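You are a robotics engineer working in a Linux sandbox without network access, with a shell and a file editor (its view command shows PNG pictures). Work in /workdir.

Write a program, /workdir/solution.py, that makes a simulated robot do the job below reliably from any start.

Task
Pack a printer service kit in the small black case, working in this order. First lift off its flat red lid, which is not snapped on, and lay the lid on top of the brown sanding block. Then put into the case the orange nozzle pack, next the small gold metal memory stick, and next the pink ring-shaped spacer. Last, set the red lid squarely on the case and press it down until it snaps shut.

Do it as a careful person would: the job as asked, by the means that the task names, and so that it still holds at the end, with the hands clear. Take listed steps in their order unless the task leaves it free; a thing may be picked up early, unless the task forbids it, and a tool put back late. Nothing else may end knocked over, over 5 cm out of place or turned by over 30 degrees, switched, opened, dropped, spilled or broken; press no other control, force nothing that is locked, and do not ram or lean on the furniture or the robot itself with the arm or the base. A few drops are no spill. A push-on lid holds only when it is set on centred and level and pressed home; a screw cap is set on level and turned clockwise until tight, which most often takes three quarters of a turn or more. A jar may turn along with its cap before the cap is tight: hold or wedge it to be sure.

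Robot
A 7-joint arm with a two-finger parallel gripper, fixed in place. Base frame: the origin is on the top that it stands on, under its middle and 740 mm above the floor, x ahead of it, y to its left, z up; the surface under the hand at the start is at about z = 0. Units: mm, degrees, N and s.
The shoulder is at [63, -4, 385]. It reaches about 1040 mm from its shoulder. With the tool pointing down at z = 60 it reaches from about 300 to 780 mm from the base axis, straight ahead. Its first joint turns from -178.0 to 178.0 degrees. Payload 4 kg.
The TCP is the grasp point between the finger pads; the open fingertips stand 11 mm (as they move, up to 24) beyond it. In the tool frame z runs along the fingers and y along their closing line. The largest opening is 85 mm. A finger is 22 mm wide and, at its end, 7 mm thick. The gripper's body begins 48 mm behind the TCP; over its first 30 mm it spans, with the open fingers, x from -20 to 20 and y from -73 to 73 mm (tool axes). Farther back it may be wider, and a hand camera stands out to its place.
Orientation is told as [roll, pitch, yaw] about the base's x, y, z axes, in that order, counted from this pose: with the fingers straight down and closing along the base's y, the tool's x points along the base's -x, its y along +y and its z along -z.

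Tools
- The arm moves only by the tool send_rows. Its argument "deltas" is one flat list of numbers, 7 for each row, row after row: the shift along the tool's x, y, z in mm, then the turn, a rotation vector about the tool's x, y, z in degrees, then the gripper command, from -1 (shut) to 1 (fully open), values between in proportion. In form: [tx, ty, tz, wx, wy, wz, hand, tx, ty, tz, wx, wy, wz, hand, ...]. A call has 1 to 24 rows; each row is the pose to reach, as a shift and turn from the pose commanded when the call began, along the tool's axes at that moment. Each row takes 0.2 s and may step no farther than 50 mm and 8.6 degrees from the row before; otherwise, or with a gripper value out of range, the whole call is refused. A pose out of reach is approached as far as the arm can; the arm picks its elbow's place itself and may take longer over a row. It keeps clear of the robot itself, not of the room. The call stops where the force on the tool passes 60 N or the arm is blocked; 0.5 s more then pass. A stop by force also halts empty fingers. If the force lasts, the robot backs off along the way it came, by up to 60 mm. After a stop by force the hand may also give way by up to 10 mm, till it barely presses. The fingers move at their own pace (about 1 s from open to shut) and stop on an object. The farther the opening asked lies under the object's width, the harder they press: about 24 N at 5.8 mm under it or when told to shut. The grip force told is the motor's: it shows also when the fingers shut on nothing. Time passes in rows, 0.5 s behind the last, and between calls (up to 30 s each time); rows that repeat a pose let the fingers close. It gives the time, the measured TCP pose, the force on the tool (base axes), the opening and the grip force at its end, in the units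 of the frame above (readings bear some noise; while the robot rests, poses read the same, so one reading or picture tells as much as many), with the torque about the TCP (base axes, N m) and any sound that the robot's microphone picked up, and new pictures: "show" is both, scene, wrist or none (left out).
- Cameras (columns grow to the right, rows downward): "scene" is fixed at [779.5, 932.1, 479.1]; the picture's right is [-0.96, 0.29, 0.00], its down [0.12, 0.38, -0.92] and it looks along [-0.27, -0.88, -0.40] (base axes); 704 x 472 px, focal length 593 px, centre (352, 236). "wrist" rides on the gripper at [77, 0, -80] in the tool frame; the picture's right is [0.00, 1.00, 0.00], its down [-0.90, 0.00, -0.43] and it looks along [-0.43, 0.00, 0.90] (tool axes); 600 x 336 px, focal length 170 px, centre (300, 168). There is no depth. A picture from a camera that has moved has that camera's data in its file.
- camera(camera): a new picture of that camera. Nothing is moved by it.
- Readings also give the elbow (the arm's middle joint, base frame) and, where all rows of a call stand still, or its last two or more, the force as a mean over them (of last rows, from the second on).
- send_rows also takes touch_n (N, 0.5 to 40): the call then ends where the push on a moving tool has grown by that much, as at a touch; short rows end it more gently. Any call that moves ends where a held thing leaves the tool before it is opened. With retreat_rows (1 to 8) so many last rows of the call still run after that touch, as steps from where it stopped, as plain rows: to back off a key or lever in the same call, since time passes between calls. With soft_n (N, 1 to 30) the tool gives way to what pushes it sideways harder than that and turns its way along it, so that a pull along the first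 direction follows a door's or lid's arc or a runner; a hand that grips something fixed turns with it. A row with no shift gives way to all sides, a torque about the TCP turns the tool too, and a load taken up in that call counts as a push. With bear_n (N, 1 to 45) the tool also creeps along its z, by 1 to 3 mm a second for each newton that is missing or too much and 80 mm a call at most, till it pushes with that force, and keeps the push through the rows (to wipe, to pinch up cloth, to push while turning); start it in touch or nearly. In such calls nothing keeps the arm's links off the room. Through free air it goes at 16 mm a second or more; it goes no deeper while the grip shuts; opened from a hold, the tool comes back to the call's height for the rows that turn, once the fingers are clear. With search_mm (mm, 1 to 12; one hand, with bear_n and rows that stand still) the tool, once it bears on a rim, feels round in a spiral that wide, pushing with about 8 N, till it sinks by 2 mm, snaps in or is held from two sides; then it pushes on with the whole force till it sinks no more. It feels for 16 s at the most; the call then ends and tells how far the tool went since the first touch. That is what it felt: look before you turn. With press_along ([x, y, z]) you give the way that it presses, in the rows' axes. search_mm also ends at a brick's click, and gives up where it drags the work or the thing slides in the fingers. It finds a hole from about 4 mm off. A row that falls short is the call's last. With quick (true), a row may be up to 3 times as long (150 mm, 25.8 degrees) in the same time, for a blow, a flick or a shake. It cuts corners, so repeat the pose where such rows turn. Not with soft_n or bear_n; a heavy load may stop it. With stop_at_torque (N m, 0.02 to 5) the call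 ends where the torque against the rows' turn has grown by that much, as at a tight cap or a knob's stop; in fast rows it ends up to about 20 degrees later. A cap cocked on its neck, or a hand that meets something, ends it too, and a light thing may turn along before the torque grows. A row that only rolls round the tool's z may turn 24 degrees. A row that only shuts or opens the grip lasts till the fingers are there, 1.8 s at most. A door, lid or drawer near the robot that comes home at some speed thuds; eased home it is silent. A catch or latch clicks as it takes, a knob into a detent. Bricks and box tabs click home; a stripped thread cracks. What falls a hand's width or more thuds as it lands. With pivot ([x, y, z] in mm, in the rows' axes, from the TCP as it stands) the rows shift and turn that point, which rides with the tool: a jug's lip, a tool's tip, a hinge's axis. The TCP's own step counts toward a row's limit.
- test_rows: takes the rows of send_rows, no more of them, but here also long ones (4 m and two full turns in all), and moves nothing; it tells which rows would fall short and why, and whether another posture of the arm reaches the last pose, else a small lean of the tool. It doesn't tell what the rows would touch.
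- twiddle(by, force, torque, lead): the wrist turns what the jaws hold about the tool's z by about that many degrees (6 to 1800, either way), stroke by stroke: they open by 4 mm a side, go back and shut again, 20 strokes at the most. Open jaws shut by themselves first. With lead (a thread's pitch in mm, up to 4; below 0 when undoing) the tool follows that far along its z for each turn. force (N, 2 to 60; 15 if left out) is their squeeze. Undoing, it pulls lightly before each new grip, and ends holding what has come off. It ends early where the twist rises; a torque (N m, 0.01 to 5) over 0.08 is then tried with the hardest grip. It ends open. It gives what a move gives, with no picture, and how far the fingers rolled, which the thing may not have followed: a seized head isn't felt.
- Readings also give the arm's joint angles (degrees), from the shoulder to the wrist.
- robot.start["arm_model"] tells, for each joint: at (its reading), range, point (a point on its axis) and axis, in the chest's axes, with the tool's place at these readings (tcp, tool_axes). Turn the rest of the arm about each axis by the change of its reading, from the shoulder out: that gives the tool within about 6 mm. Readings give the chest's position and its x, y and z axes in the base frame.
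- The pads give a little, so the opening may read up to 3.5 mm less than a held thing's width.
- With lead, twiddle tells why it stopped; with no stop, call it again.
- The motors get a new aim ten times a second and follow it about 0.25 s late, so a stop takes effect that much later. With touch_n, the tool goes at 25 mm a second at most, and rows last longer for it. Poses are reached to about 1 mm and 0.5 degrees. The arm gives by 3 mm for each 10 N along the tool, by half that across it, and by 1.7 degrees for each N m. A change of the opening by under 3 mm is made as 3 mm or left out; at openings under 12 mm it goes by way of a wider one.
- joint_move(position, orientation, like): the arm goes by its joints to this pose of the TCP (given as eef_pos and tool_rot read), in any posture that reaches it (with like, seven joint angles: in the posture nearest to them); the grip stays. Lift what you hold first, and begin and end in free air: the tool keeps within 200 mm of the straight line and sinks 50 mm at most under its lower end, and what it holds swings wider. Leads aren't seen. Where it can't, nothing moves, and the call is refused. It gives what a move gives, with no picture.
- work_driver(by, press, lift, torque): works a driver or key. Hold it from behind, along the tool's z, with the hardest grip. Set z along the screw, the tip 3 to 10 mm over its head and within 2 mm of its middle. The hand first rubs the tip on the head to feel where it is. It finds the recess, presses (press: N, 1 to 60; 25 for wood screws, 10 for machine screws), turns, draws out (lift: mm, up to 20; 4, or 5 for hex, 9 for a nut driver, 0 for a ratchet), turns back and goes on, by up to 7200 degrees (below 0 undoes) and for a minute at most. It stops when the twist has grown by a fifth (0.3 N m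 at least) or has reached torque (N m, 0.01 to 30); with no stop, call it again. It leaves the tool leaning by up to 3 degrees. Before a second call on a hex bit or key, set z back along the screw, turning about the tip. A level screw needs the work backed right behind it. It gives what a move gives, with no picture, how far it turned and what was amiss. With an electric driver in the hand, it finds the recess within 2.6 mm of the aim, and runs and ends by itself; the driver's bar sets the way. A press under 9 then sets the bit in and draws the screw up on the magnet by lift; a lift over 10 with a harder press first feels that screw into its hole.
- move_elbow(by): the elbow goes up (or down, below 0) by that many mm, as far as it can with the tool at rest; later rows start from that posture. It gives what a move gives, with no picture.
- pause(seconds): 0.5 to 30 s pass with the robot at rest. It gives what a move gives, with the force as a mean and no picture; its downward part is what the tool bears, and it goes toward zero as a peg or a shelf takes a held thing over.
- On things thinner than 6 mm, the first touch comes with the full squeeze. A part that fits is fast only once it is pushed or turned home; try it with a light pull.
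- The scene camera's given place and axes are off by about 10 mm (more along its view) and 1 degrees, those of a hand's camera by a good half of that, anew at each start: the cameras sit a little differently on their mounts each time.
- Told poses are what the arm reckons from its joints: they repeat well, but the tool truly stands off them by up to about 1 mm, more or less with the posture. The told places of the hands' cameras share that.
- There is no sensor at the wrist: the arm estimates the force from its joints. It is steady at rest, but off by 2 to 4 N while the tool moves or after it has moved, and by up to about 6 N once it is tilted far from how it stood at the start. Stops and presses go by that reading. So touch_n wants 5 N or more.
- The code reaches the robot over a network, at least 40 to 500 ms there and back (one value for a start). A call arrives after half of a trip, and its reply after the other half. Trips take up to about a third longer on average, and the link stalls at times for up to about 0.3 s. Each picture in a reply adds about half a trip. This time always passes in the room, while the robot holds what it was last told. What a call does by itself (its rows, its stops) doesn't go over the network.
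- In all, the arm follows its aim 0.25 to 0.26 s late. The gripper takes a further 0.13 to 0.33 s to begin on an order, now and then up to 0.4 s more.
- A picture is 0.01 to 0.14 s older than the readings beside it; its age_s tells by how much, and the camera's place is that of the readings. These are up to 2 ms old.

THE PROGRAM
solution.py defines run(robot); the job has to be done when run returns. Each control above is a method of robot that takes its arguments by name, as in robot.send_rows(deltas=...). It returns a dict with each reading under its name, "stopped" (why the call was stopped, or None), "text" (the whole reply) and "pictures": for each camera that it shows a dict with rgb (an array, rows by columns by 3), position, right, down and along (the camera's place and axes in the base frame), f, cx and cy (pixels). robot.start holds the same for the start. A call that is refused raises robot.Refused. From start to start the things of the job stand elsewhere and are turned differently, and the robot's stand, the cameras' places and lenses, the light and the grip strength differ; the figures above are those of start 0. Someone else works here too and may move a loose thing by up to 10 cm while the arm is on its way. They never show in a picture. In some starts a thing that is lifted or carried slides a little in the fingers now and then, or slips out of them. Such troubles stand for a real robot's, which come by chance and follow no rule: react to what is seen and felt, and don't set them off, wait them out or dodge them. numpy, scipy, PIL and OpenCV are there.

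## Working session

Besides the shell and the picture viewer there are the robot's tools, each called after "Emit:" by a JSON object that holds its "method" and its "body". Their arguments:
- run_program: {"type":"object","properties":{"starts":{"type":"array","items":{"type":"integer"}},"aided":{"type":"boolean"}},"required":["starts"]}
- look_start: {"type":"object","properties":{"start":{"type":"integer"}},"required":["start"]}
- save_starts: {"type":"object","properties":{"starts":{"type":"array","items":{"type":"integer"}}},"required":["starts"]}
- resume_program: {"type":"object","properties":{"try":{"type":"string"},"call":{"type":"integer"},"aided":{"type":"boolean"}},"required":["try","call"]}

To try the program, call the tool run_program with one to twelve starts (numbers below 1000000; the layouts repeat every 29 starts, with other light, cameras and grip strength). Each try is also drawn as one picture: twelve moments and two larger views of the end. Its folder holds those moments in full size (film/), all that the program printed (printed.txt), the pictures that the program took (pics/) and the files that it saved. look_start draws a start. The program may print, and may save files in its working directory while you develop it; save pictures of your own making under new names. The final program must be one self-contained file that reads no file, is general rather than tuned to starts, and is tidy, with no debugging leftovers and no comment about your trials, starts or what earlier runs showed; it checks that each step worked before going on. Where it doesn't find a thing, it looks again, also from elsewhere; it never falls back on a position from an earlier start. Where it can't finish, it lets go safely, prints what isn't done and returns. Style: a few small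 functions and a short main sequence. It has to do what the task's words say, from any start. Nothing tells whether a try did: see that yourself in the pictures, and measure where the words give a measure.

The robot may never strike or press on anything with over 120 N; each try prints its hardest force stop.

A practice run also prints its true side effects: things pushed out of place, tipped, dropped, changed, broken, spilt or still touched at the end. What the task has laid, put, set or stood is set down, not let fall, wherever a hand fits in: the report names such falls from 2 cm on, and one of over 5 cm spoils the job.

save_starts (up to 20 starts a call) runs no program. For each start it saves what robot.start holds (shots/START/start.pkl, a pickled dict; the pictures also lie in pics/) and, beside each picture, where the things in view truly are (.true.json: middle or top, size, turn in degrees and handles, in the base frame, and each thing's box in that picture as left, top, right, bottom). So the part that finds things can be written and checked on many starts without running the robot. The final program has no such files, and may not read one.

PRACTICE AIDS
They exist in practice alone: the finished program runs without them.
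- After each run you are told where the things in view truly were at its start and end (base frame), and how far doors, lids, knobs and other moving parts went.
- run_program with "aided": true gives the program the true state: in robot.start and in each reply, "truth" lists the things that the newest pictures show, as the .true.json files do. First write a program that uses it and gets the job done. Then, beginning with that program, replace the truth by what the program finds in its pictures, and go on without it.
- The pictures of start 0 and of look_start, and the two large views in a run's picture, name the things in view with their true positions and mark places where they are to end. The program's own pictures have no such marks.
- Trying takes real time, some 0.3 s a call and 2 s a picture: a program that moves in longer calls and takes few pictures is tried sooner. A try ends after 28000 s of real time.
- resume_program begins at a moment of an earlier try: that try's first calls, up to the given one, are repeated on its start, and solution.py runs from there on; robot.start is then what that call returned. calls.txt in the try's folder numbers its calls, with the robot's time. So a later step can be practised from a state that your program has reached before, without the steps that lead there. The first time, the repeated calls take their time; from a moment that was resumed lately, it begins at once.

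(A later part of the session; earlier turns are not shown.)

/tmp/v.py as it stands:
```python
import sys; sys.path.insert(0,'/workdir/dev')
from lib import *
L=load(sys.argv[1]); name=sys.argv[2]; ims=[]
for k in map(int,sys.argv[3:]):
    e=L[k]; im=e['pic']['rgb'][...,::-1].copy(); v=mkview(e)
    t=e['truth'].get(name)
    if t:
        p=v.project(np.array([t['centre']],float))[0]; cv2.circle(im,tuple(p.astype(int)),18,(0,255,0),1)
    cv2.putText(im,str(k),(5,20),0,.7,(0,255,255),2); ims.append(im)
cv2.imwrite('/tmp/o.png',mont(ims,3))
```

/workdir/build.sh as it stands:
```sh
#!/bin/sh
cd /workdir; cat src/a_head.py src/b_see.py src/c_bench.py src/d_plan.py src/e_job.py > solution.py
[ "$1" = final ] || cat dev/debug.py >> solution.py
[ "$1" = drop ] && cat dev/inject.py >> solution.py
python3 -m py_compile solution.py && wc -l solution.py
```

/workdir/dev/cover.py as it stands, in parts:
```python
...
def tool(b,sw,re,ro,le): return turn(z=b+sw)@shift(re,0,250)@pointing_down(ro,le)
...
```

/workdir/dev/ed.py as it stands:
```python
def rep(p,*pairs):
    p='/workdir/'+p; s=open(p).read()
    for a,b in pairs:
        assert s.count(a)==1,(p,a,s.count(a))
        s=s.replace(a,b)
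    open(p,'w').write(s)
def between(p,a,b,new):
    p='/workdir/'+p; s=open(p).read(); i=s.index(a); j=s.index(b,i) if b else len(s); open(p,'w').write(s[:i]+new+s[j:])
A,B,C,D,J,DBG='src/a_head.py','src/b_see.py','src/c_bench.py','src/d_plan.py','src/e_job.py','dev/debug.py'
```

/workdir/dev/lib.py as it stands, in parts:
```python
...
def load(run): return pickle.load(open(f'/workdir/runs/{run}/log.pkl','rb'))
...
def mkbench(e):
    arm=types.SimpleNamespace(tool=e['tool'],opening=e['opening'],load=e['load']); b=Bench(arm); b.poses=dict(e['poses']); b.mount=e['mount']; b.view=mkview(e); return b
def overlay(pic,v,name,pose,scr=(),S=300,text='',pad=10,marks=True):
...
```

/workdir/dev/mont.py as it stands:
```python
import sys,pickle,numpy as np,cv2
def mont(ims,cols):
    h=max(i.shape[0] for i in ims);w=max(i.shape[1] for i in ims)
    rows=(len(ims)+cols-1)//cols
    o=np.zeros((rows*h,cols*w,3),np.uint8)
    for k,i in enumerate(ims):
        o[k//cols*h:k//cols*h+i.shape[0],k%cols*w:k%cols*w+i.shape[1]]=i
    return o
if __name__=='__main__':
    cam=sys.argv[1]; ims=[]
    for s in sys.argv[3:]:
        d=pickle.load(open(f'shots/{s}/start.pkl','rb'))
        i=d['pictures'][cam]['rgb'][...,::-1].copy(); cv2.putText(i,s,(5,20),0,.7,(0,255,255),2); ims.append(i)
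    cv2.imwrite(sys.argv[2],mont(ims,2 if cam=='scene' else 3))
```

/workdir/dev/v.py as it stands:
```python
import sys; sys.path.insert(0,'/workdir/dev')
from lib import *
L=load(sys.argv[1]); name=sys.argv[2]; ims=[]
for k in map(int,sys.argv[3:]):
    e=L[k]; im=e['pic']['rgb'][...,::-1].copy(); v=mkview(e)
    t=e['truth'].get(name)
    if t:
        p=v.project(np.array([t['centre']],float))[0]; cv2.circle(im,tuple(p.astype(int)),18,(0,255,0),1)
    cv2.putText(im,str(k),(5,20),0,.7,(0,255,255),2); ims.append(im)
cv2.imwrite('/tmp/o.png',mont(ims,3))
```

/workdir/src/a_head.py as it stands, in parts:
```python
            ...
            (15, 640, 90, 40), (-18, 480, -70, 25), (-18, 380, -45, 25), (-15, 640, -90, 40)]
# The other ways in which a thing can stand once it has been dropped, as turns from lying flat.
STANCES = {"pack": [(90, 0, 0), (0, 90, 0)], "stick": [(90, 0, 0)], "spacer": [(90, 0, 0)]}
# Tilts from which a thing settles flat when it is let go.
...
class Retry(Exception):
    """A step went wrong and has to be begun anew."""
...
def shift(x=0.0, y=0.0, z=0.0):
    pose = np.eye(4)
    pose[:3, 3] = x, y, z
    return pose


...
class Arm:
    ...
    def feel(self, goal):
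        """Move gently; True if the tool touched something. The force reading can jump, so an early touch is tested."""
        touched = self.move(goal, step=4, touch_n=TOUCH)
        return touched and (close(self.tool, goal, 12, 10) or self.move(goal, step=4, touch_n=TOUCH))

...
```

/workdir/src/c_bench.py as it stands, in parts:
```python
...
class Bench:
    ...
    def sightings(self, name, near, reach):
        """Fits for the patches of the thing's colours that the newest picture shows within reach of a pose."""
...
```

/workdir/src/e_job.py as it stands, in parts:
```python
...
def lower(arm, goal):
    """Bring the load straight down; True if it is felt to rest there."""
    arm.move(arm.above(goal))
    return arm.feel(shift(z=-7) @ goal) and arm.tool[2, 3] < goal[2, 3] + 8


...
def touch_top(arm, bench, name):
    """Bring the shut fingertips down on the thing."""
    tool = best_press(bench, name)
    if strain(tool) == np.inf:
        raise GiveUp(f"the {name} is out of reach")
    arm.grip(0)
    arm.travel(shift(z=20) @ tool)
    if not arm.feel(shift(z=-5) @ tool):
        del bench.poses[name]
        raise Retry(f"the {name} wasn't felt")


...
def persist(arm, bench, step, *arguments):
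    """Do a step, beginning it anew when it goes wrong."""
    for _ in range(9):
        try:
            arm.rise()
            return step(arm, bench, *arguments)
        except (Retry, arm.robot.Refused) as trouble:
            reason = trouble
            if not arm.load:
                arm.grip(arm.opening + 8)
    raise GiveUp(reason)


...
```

```bash
cd /workdir; sed -n '/^17[0-9] /,/^26[0-9] /p' runs/024_start4/events.txt | cut -c1-170; cd dev; python3 - <<'E'
from lib import *
L=load('024_start4')
for k in range(len(L)-22,len(L)-8):
    e=L[k]; print(k,round(e['t']),{n:(t['centre'],t.get('yaw'),t.get('tilt')) for n,t in e['seen'].items() if n in('pack','stick','case')})
L=load('024_start13'); print(len(L), L[-1]['truth']['lid'])
L=load('024_start28'); print(len(L), L[-1]['truth']['pack'], L[48]['truth']['pack'])
E
python3 v.py 024_start13 lid 30 33 38 39; cp /tmp/o.png /tmp/a.png; python3 v.py 024_start28 pack 45 46 51 62 68 69;  python3 -c "
import cv2,numpy as np
cv2.imwrite('/tmp/o.png',np.vstack([cv2.imread('/tmp/a.png'),cv2.imread('/tmp/o.png')]))"
```

```text
170 #103 send_rows [725.4, -60.3, 28.2] [7, 78, 3, 43, 25, 66, -113] w39.7/21.5 F[-1.0, 0.7, -0.8] None None
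172 #104 send_rows [725.2, -60.6, 123.0] [7, 70, 3, 45, 24, 72, -109] w39.7/20.9 F[0.6, -0.5, -0.9] None None
173 #105 joint_move [654.3, -103.7, 137.7] [-5, 60, 2, 60, 8, 67, -97] w39.7/21.5 F[1.2, 0.9, 0.2] None None
175 #106 joint_move [591.9, -123.0, 155.9] [-17, 51, 0, 76, -8, 60, -85] w39.7/21.9 F[0.4, 0.0, 2.1] None None
177 #107 joint_move [488.8, -175.7, 167.9] [-39, 39, 0, 108, -43, 40, -58] w39.7/21.2 F[-0.3, 1.6, 0.0] None None
pic 39 wrist
177 load pack [30.9 -0.1 36.1] [0.6, -1.6, -0.1]
177 fit case 0.88 [-0.3, -1.5, 0.0] moved 2
179 #109 joint_move [426.7, -118.0, 168.5] [-38, 33, 1, 124, -54, 33, -45] w39.7/21.3 F[0.7, 0.8, 0.1] None None
179 DROP pack [ 419. -127.  123.]
180 #110 send_rows [426.8, -117.9, 168.5] [-38, 33, 1, 124, -54, 33, -45] w48.3/0.0 F[0.7, 1.0, 0.4] None None
182 #111 send_rows [426.8, -117.9, 168.4] [-38, 33, 1, 124, -54, 33, -45] w0.0/17.0 F[0.9, 1.1, 0.3] None None
182 RETRY the pack slipped out
183 #112 send_rows [426.8, -117.9, 168.4] [-38, 33, 1, 124, -54, 33, -45] w8.1/0.1 F[0.7, 1.0, 0.1] None None
pic 40 wrist
188 #114 joint_move [433.6, -93.8, 242.8] [-13, 24, 0, 109, 2, 50, -1] w8.1/0.1 F[0.8, -0.1, 1.0] None None
pic 41 wrist
188 fit pack 0.87 [0.6, 0.1, 0.0] moved 2
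190 #116 joint_move [428.1, -93.4, 132.7] [-13, 37, 0, 116, 2, 30, -1] w8.1/0.1 F[0.4, 1.5, 1.1] None None
pic 42 wrist
190 fit pack 0.9 [1.2, -0.1, 0.0] moved 1
190 confirm pack [421. -96.  13.] True pic 42
190 grip stick (np.int64(16), np.int64(36), 1.0, array([274., 102.,  28.]), 26)
192 #118 send_rows [428.2, -93.4, 133.0] [-13, 37, 0, 116, 2, 30, -1] w35.9/0.1 F[0.1, 1.6, 0.9] None None
195 #119 joint_move [348.5, 31.8, 113.0] [21, 39, 0, 127, 29, 28, 0] w35.9/0.0 F[1.3, 0.2, 0.8] None None
197 #120 joint_move [273.7, 101.7, 110.9] [54, 41, 0, 138, 56, 27, 2] w35.9/0.0 F[-0.2, -0.5, 0.7] None None
pic 43 wrist
197 fit stick 0.76 [-0.4, 1.9, 0.0] moved 3
197 grip stick (np.int64(16), np.int64(36), 1.6, array([270., 110.,  27.]), 15)
199 #122 send_rows [273.8, 101.7, 110.9] [54, 41, 0, 138, 56, 27, 2] w35.9/0.0 F[-0.1, -0.7, 0.6] None None
200 #123 send_rows [269.9, 110.2, 110.2] [45, 36, 0, 142, 60, 16, 5] w35.9/0.1 F[0.6, 0.0, -0.3] None None
204 #124 send_rows [269.2, 110.4, 27.1] [71, 60, 34, 142, 61, -18, 2] w35.9/0.0 F[-0.2, -0.4, 0.7] None None
206 #125 send_rows [269.2, 110.4, 27.1] [71, 60, 34, 142, 61, -18, 2] w15.9/21.8 F[-0.3, -0.6, 0.6] None None
208 #126 send_rows [269.6, 110.2, 122.5] [40, 34, -7, 141, 57, 21, 8] w15.9/21.5 F[0.0, 0.8, -1.4] None None
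212 #127 joint_move [508.6, -153.0, 121.6] [-19, 44, 0, 101, 1, 35, 66] w15.9/21.6 F[-0.2, 1.3, -0.1] None None
pic 44 wrist
212 load stick [-7.8  0.  27.1] [1.4, 0.1, 0.6]
212 fit case 0.91 [0.7, -0.6, 0.0] moved 2
214 #129 joint_move [482.4, -124.0, 121.2] [-16, 41, 0, 108, 1, 31, 63] w15.9/22.0 F[-0.4, -0.7, 0.6] None None
214 DROP stick [ 477. -130.   94.]
215 #130 send_rows [482.3, -124.2, 120.9] [-16, 41, 0, 108, 1, 31, 63] w24.0/0.1 F[-0.1, -0.8, 0.6] None None
216 #131 send_rows [481.9, -124.1, 121.1] [-16, 41, 0, 108, 1, 31, 63] w0.0/16.9 F[0.2, -0.3, 1.0] None None
216 RETRY the stick slipped out
218 #132 send_rows [481.9, -124.1, 121.1] [-16, 41, 0, 108, 1, 31, 63] w8.1/0.2 F[0.0, -0.3, 1.1] None None
pic 45 wrist
223 #134 joint_move [495.3, -113.8, 233.1] [-15, 30, 1, 101, -3, 49, 6] w8.1/0.0 F[0.6, 0.1, -1.2] None None
pic 46 wrist
223 fit stick 0.72 [1.7, -0.5, 0.0] moved 1
226 #136 joint_move [496.7, -109.9, 122.4] [-15, 42, 1, 106, -4, 32, 7] w8.1/0.0 F[0.8, 0.2, 1.1] None None
pic 47 wrist
226 fit stick 0.75 [1.1, -0.5, 0.0] moved 1
226 confirm stick [ 498. -106.    3.] True pic 47
226 grip stick (np.int64(16), np.int64(24), 3.0, array([509., -94.,  28.]), 26)
228 #138 send_rows [496.7, -110.0, 122.8] [-15, 42, 1, 106, -4, 32, 7] w24.0/0.1 F[0.9, 0.2, 0.8] None None
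230 #139 joint_move [509.2, -93.9, 110.8] [0, 54, -1, 87, 23, 60, 33] w24.0/0.1 F[-1.1, 0.9, 0.9] None None
pic 48 wrist
230 fit stick 0.66 [2.0, 1.3, 0.0] moved 2
230 grip stick (np.int64(16), np.int64(24), 3.0, array([510., -92.,  28.]), 26)
232 #141 send_rows [509.2, -94.0, 111.2] [0, 54, -1, 87, 23, 60, 33] w24.0/0.1 F[-0.3, 0.4, 1.1] None None
233 #142 send_rows [510.2, -91.6, 111.2] [0, 54, -1, 87, 23, 60, 33] w24.0/0.0 F[0.2, 0.2, -0.1] None None
238 #143 send_rows [510.4, -91.7, 28.1] [2, 63, 1, 86, 24, 52, 29] w24.0/0.1 F[0.7, -0.6, 1.1] None None
239 #144 send_rows [510.4, -91.7, 28.0] [2, 63, 1, 86, 24, 52, 29] w15.7/21.5 F[0.7, -0.7, 1.0] None None
241 #145 send_rows [511.0, -91.4, 124.0] [1, 53, -1, 87, 23, 61, 33] w15.7/21.9 F[0.6, -0.9, -0.4] None None
244 #146 joint_move [508.1, -153.1, 128.3] [-19, 43, 0, 101, 0, 36, 66] w15.7/21.7 F[0.1, 0.2, -0.6] None None
pic 49 wrist
244 load stick [-4.6  0.  30.1] [2.1, 0.5, 1.1]
244 fit case 0.99 [1.0, -0.5, 0.0] moved 0
246 #148 joint_move [434.7, -85.6, 129.4] [-13, 36, 0, 118, 0, 25, 61] w15.7/21.1 F[1.1, 0.8, 1.1] None None
pic 50 wrist
246 load stick [-5.3 -0.  29.5] [2.1, 0.5, 1.9]
246 fit case 0.99 [0.6, -0.5, 0.0] moved 0
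247 #150 send_rows [434.9, -84.7, 128.0] [-13, 37, 0, 118, 0, 25, 60] w15.7/21.5 F[0.8, 0.6, 1.6] None None
251 #151 send_rows [434.6, -85.6, 59.6] [-13, 47, 0, 119, 0, 14, 59] w15.7/21.3 F[-0.5, 1.6, 2.4] None None
251 RETRY the stick didn't come to rest where it should
253 #152 send_rows [434.9, -85.9, 128.2] [-13, 37, 0, 118, 1, 25, 59] w15.7/21.6 F[0.0, 0.3, 0.4] None None
254 #153 joint_move [508.0, -152.9, 128.6] [-20, 43, -1, 101, 2, 36, 64] w15.7/22.1 F[-0.3, 0.8, -0.9] None None
pic 51 wrist
254 load stick [-5.3 -0.  29.5] [2.4, 1.0, -0.9]
254 fit case 0.98 [0.7, -0.4, 0.0] moved 0
256 #155 joint_move [434.7, -84.4, 128.9] [-14, 36, -1, 118, 2, 25, 58] w15.7/21.3 F[2.0, -0.3, 1.0] None None
pic 52 wrist
256 load stick [-5.3 -0.  29.5] [3.1, 1.6, -0.6]
256 fit case 0.87 [0.5, -0.5, 0.0] moved 0
257 #157 send_rows [434.8, -84.7, 128.2] [-14, 37, -1, 118, 2, 25, 59] w15.7/21.8 F[2.0, -0.6, 0.8] None None
262 #158 send_rows [434.6, -85.1, 59.1] [-14, 47, -1, 119, 2, 14, 58] w15.7/22.0 F[1.5, 0.1, 1.0] None None
43 197 {'pack': ([421.0, -95.0, 13.0], 49.0, 0), 'case': ([417.0, -103.0, 30.0], -132.0, 0), 'stick': ([275.0, 95.0, 3.0], 110.0, 0)}
44 212 {'pack': ([421.0, -95.0, 13.0], 49.0, 0), 'case': ([417.0, -103.0, 30.0], -132.0, 0), 'stick': ([502.0, -159.0, 94.0], 48.0, 15)}
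45 218 {'pack': ([421.0, -95.0, 13.0], 49.0, 0), 'case': ([417.0, -103.0, 30.0], -132.0, 0), 'stick': ([497.0, -106.0, 3.0], 48.0, 0)}
46 223 {'pack': ([421.0, -95.0, 13.0], 49.0, 0), 'case': ([417.0, -103.0, 30.0], -132.0, 0), 'stick': ([497.0, -106.0, 3.0], 48.0, 0)}
47 226 {'pack': ([421.0, -95.0, 13.0], 49.0, 0), 'case': ([417.0, -103.0, 30.0], -132.0, 0), 'stick': ([497.0, -106.0, 3.0], 48.0, 0)}
48 230 {'pack': ([421.0, -95.0, 13.0], 49.0, 0), 'case': ([417.0, -103.0, 30.0], -132.0, 0), 'stick': ([497.0, -106.0, 3.0], 48.0, 0)}
49 244 {'pack': ([421.0, -95.0, 13.0], 49.0, 0), 'case': ([417.0, -103.0, 30.0], -132.0, 0), 'stick': ([503.0, -157.0, 97.0], 47.0, 26)}
50 246 {'pack': ([421.0, -95.0, 13.0], 49.0, 0), 'case': ([417.0, -103.0, 30.0], -132.0, 0), 'stick': ([429.0, -90.0, 98.0], 47.0, 26)}
51 254 {'pack': ([418.0, -98.0, 13.0], 49.0, 0), 'case': ([417.0, -103.0, 30.0], -132.0, 0), 'stick': ([502.0, -158.0, 100.0], 46.0, 14)}
52 256 {'pack': ([418.0, -98.0, 13.0], 49.0, 0), 'case': ([417.0, -103.0, 30.0], -132.0, 0), 'stick': ([428.0, -90.0, 100.0], 47.0, 14)}
53 265 {'pack': ([418.0, -98.0, 13.0], 49.0, 0), 'case': ([417.0, -103.0, 30.0], -132.0, 0), 'stick': ([502.0, -159.0, 100.0], 47.0, 13)}
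54 267 {'pack': ([418.0, -98.0, 13.0], 49.0, 0), 'case': ([417.0, -103.0, 30.0], -132.0, 0), 'stick': ([428.0, -90.0, 100.0], 47.0, 13)}
55 276 {'pack': ([418.0, -98.0, 13.0], 49.0, 0), 'case': ([417.0, -103.0, 30.0], -132.0, 0), 'stick': ([502.0, -158.0, 100.0], 46.0, 13)}
56 277 {'pack': ([418.0, -98.0, 13.0], 49.0, 0), 'case': ([417.0, -103.0, 30.0], -132.0, 0), 'stick': ([429.0, -91.0, 100.0], 47.0, 13)}
41 {'name': 'fuse case lid', 'centre': [370.0, 133.0, 37.0], 'size': [112.0, 62.0, 12.0], 'yaw': -138.0, 'tilt': 34, 'foot_top_z': [0.0, 73.0]}
75 {'name': 'nozzle pack', 'centre': [461.0, 158.0, 38.0], 'size': [80.0, 40.0, 18.0], 'yaw': -41.0, 'tilt': 54, 'foot_top_z': [0.0, 75.0]} {'name': 'nozzle pack', 'centre': [461.0, 157.0, 37.0], 'size': [80.0, 40.0, 18.0], 'yaw': -41.0, 'tilt': 53, 'foot_top_z': [0.0, 75.0]}
```

View /tmp/o.png

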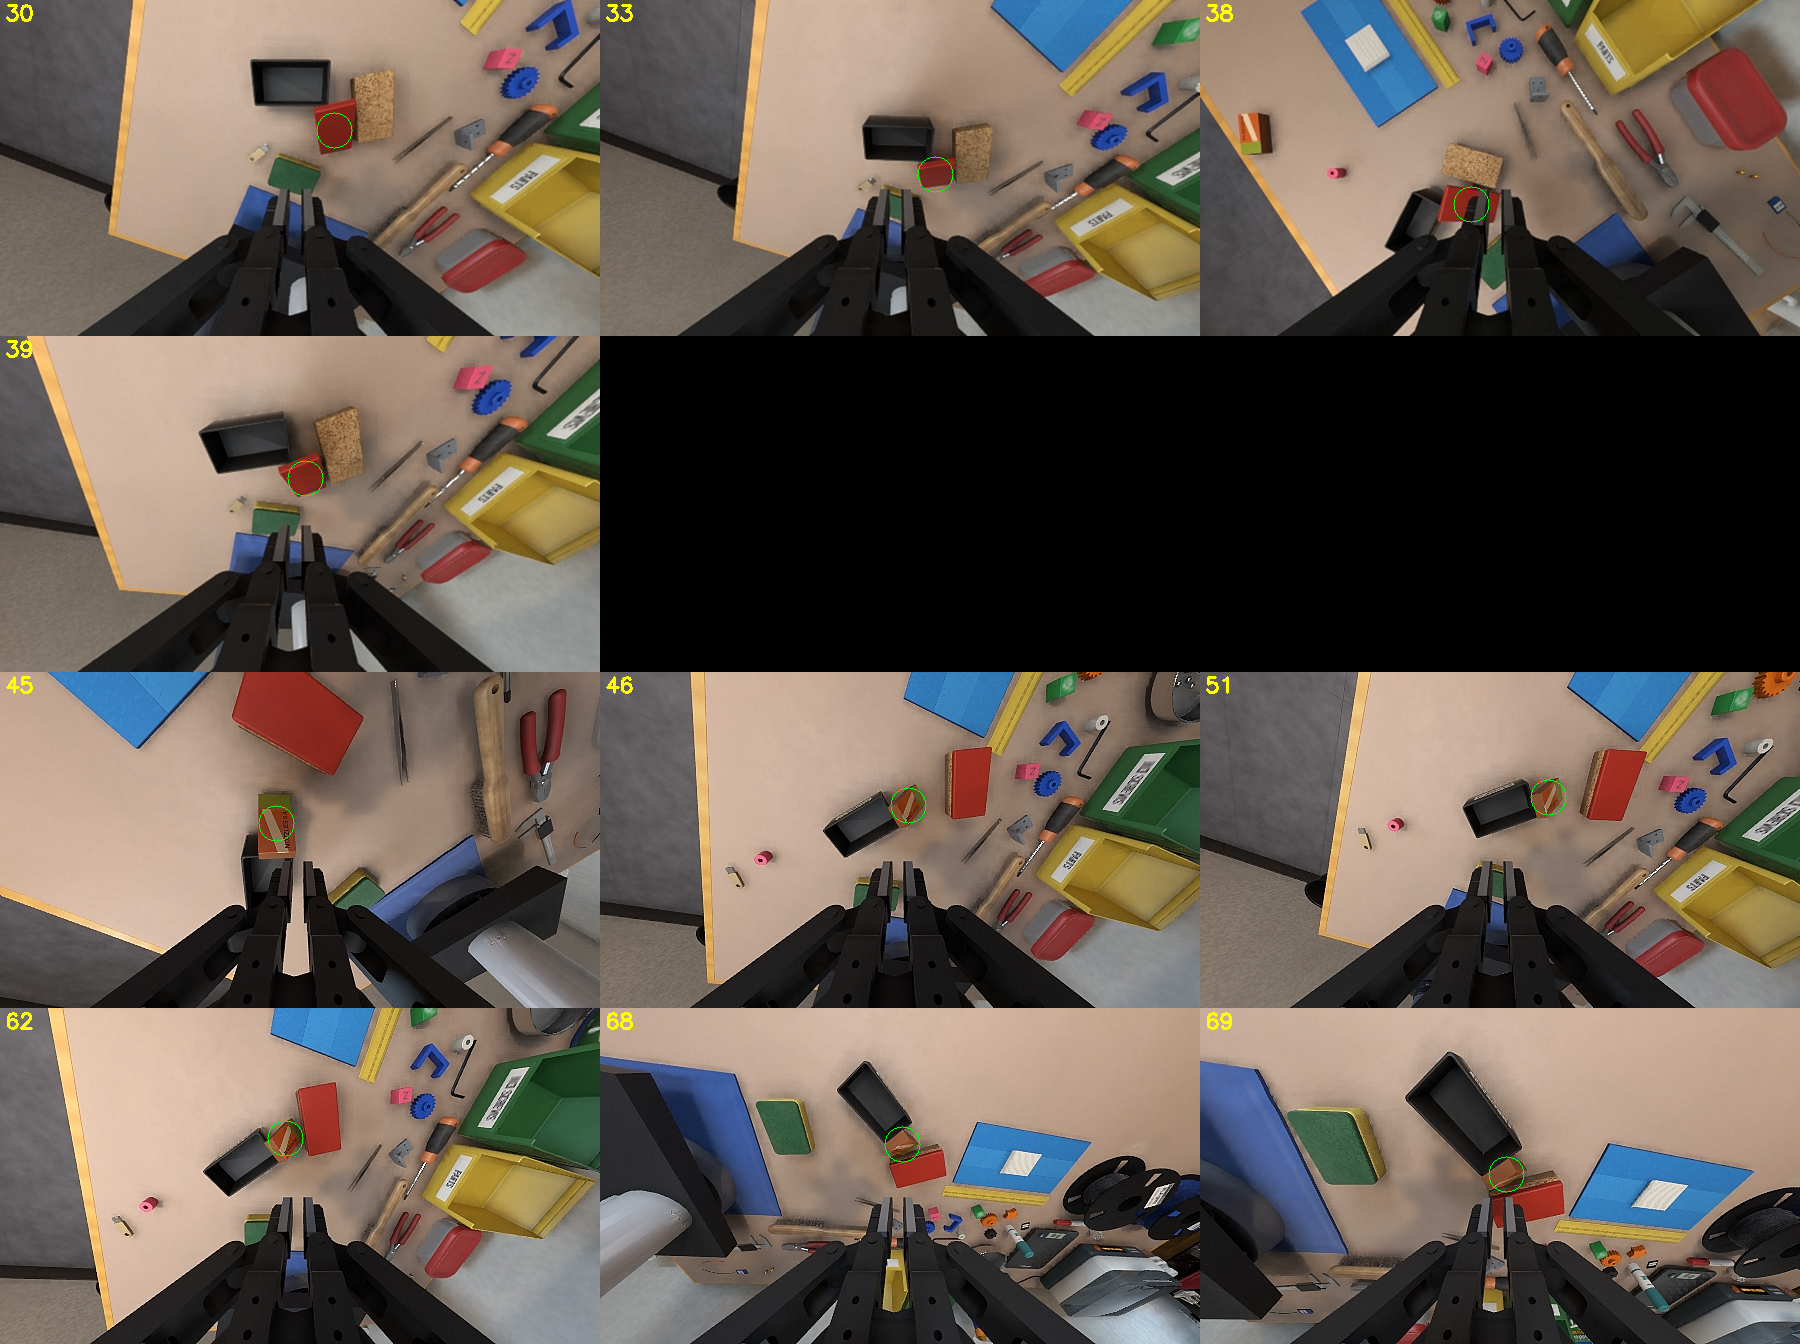

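```bash
cd /workdir/dev; python3 - <<'E'
from ed import *
rep(A,('''STANCES = {"pack": [(90, 0, 0), (0, 90, 0)], "stick": [(90, 0, 0)], "spacer": [(90, 0, 0)]}''',
'''STANCES = {"lid": [(0, 18, 0), (0, 38, 0), (32, 0, 0), (70, 0, 0)],
           "pack": [(90, 0, 0), (0, 90, 0), (0, 25, 0), (0, 52, 0)],
           "stick": [(90, 0, 0)], "spacer": [(90, 0, 0)]}'''),
('# The other ways in which a thing can stand once','# The other ways in which a thing can stand or lean once'))
rep(J,('arm.feel(shift(z=-7) @ goal) and','arm.feel(shift(z=-18) @ goal) and'),
('''    """Bring the load straight down; True if it is felt to rest there."""''','''    """Bring the load straight down; True if it is felt to rest there. A tilted load may first turn in the fingers."""'''))
E
cat > t6.py <<'E'
from lib import *
ims=[]
for r,name,ks in [('024_start13','lid',range(29,41)),('024_start28','pack',list(range(45,56))+[62,68,69])]:
    L=load(r)
    for k in ks:
        e=L[k]; t=e['seen'].get(name)
        if not t: continue
        b=mkbench(e); b.taken={name}; b.poses.pop(name,None); T=shift(*t['centre']); t0=time.time()
        fs=sorted(b.sightings(name,T,80),key=lambda f:-f.score)
        d=norm(b.view.camera[:3,3]-t['centre'])
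        print(r,k,t['tilt'],round(d),f'{time.time()-t0:.1f}s',[(float(round(f.score,2)),int(np.degrees(np.arccos(min(1,abs(f.pose[2,2]))))),(f.pose[:3,3]-t['centre']).round().astype(int).tolist()) for f in fs[:3]])
        if fs: ims.append(overlay(e['pic'],b.view,name,fs[0].pose,text=f'{fs[0].score:.2f} {k}',S=220))
cv2.imwrite('/tmp/o.png',mont(ims,8))
E
OMP_NUM_THREADS=1 python3 t6.py
```

```text
024_start13 29 34 345 0.0s []
024_start13 30 34 305 0.4s [(0.95, 38, [1, 1, 2]), (0.46, 18, [-5, -7, -14]), (0.27, 0, [10, -4, -31])]
024_start13 31 34 423 0.0s []
024_start13 32 34 471 0.0s []
024_start13 33 34 333 0.5s [(0.98, 34, [-2, -2, -3]), (0.52, 18, [-13, 8, -14]), (0.38, 0, [-24, 2, -31])]
024_start13 34 34 176 0.4s [(0.96, 38, [2, 2, 2]), (0.51, 70, [8, 1, -6]), (0.34, 18, [1, -6, -14])]
024_start13 35 34 394 0.0s []
024_start13 36 34 459 0.0s []
024_start13 37 34 344 0.0s []
024_start13 38 34 328 0.4s [(0.5, 0, [0, 10, -31]), (0.5, 18, [2, 8, -14]), (0.23, 70, [9, -5, -6])]
024_start13 39 34 293 0.4s [(0.99, 38, [2, 3, 2]), (0.38, 32, [-15, 19, -15]), (0.37, 18, [-13, -11, -14])]
024_start13 40 34 406 0.4s [(0.84, 38, [2, 3, 2]), (0.41, 70, [-4, 9, -6]), (0.4, 0, [-28, 9, -31])]
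024_start28 45 53 207 0.4s [(0.97, 52, [0, 1, 0]), (0.53, 0, [-8, 9, -28]), (0.53, 25, [-5, 7, -12])]
024_start28 46 53 297 0.7s [(0.87, 52, [0, 1, 0]), (0.35, 25, [-10, 1, -12]), (0.32, 0, [-11, -6, -28])]
024_start28 47 53 339 0.7s [(0.51, 52, [-8, 0, 0]), (0.48, 25, [-13, -5, -12]), (0.45, 0, [-13, -10, -28])]
024_start28 48 53 313 0.9s [(0.89, 52, [1, 1, 0]), (0.47, 90, [-5, 5, 3]), (0.38, 90, [-23, 26, 63])]
024_start28 49 53 454 0.0s []
024_start28 50 53 426 0.0s []
024_start28 51 53 309 0.7s [(0.37, 52, [-8, 2, 0]), (0.35, 90, [-8, 7, 3]), (0.35, 25, [-2, 3, -12])]
024_start28 52 53 439 0.0s []
024_start28 53 53 451 0.0s []
024_start28 54 53 332 0.0s []
024_start28 55 53 339 0.4s [(0.86, 52, [-2, 1, 0]), (0.48, 90, [-15, 1, -17]), (0.38, 25, [-1, 9, -12])]
024_start28 62 54 300 0.4s [(0.71, 52, [-1, 0, -1]), (0.42, 90, [-4, -19, 2]), (0.37, 0, [-10, 2, -29])]
024_start28 68 54 329 1.1s [(0.82, 52, [1, 1, -1]), (0.82, 52, [1, 1, -1]), (0.33, 25, [4, 3, -13])]
024_start28 69 54 230 0.8s [(0.85, 52, [1, 0, -1]), (0.36, 90, [-9, -14, -18]), (0.33, 90, [-19, 43, 62])]
```

View /tmp/o.png

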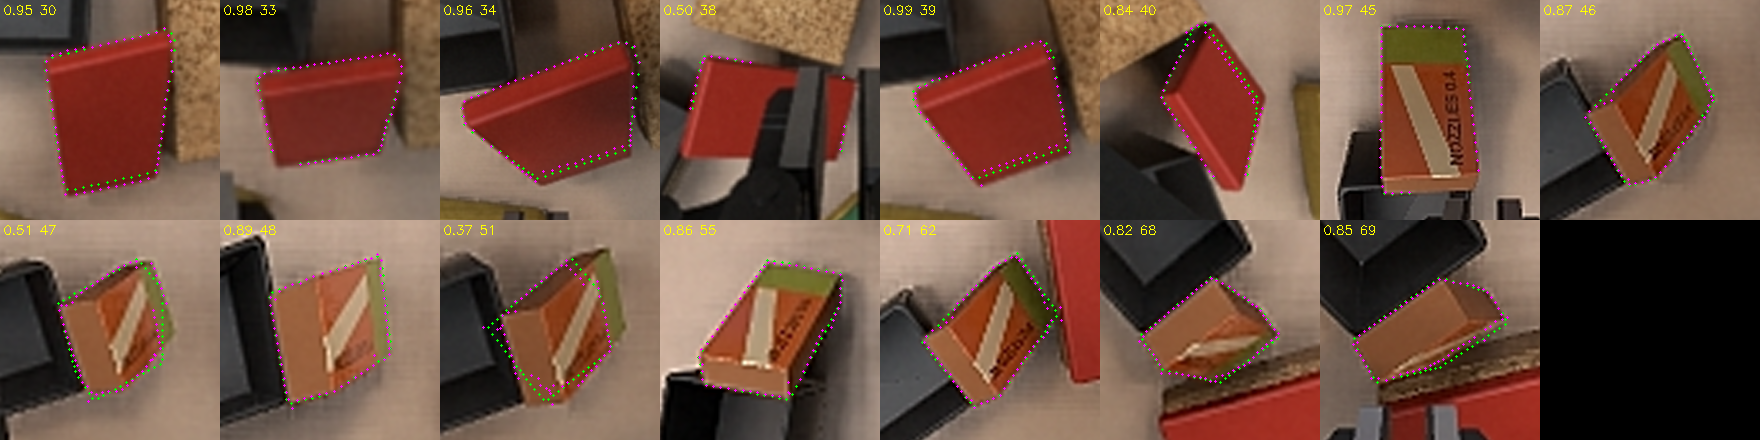

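```bash
cd /workdir/dev; python3 - <<'E'
from ed import *
rep(J,('''    if not arm.feel(shift(z=-5) @ tool):
        del bench.poses[name]
        raise Retry(f"the {name} wasn't felt")''','''    if not arm.feel(shift(z=-5) @ tool) or arm.tool[2, 3] > tool[2, 3] + 7:
        del bench.poses[name]
        raise Retry(f"the {name} wasn't felt where it was seen")'''),
('for _ in range(9):','for _ in range(12):'))
E
cd ..; ./build.sh drop
```

```text
1165 solution.py
```

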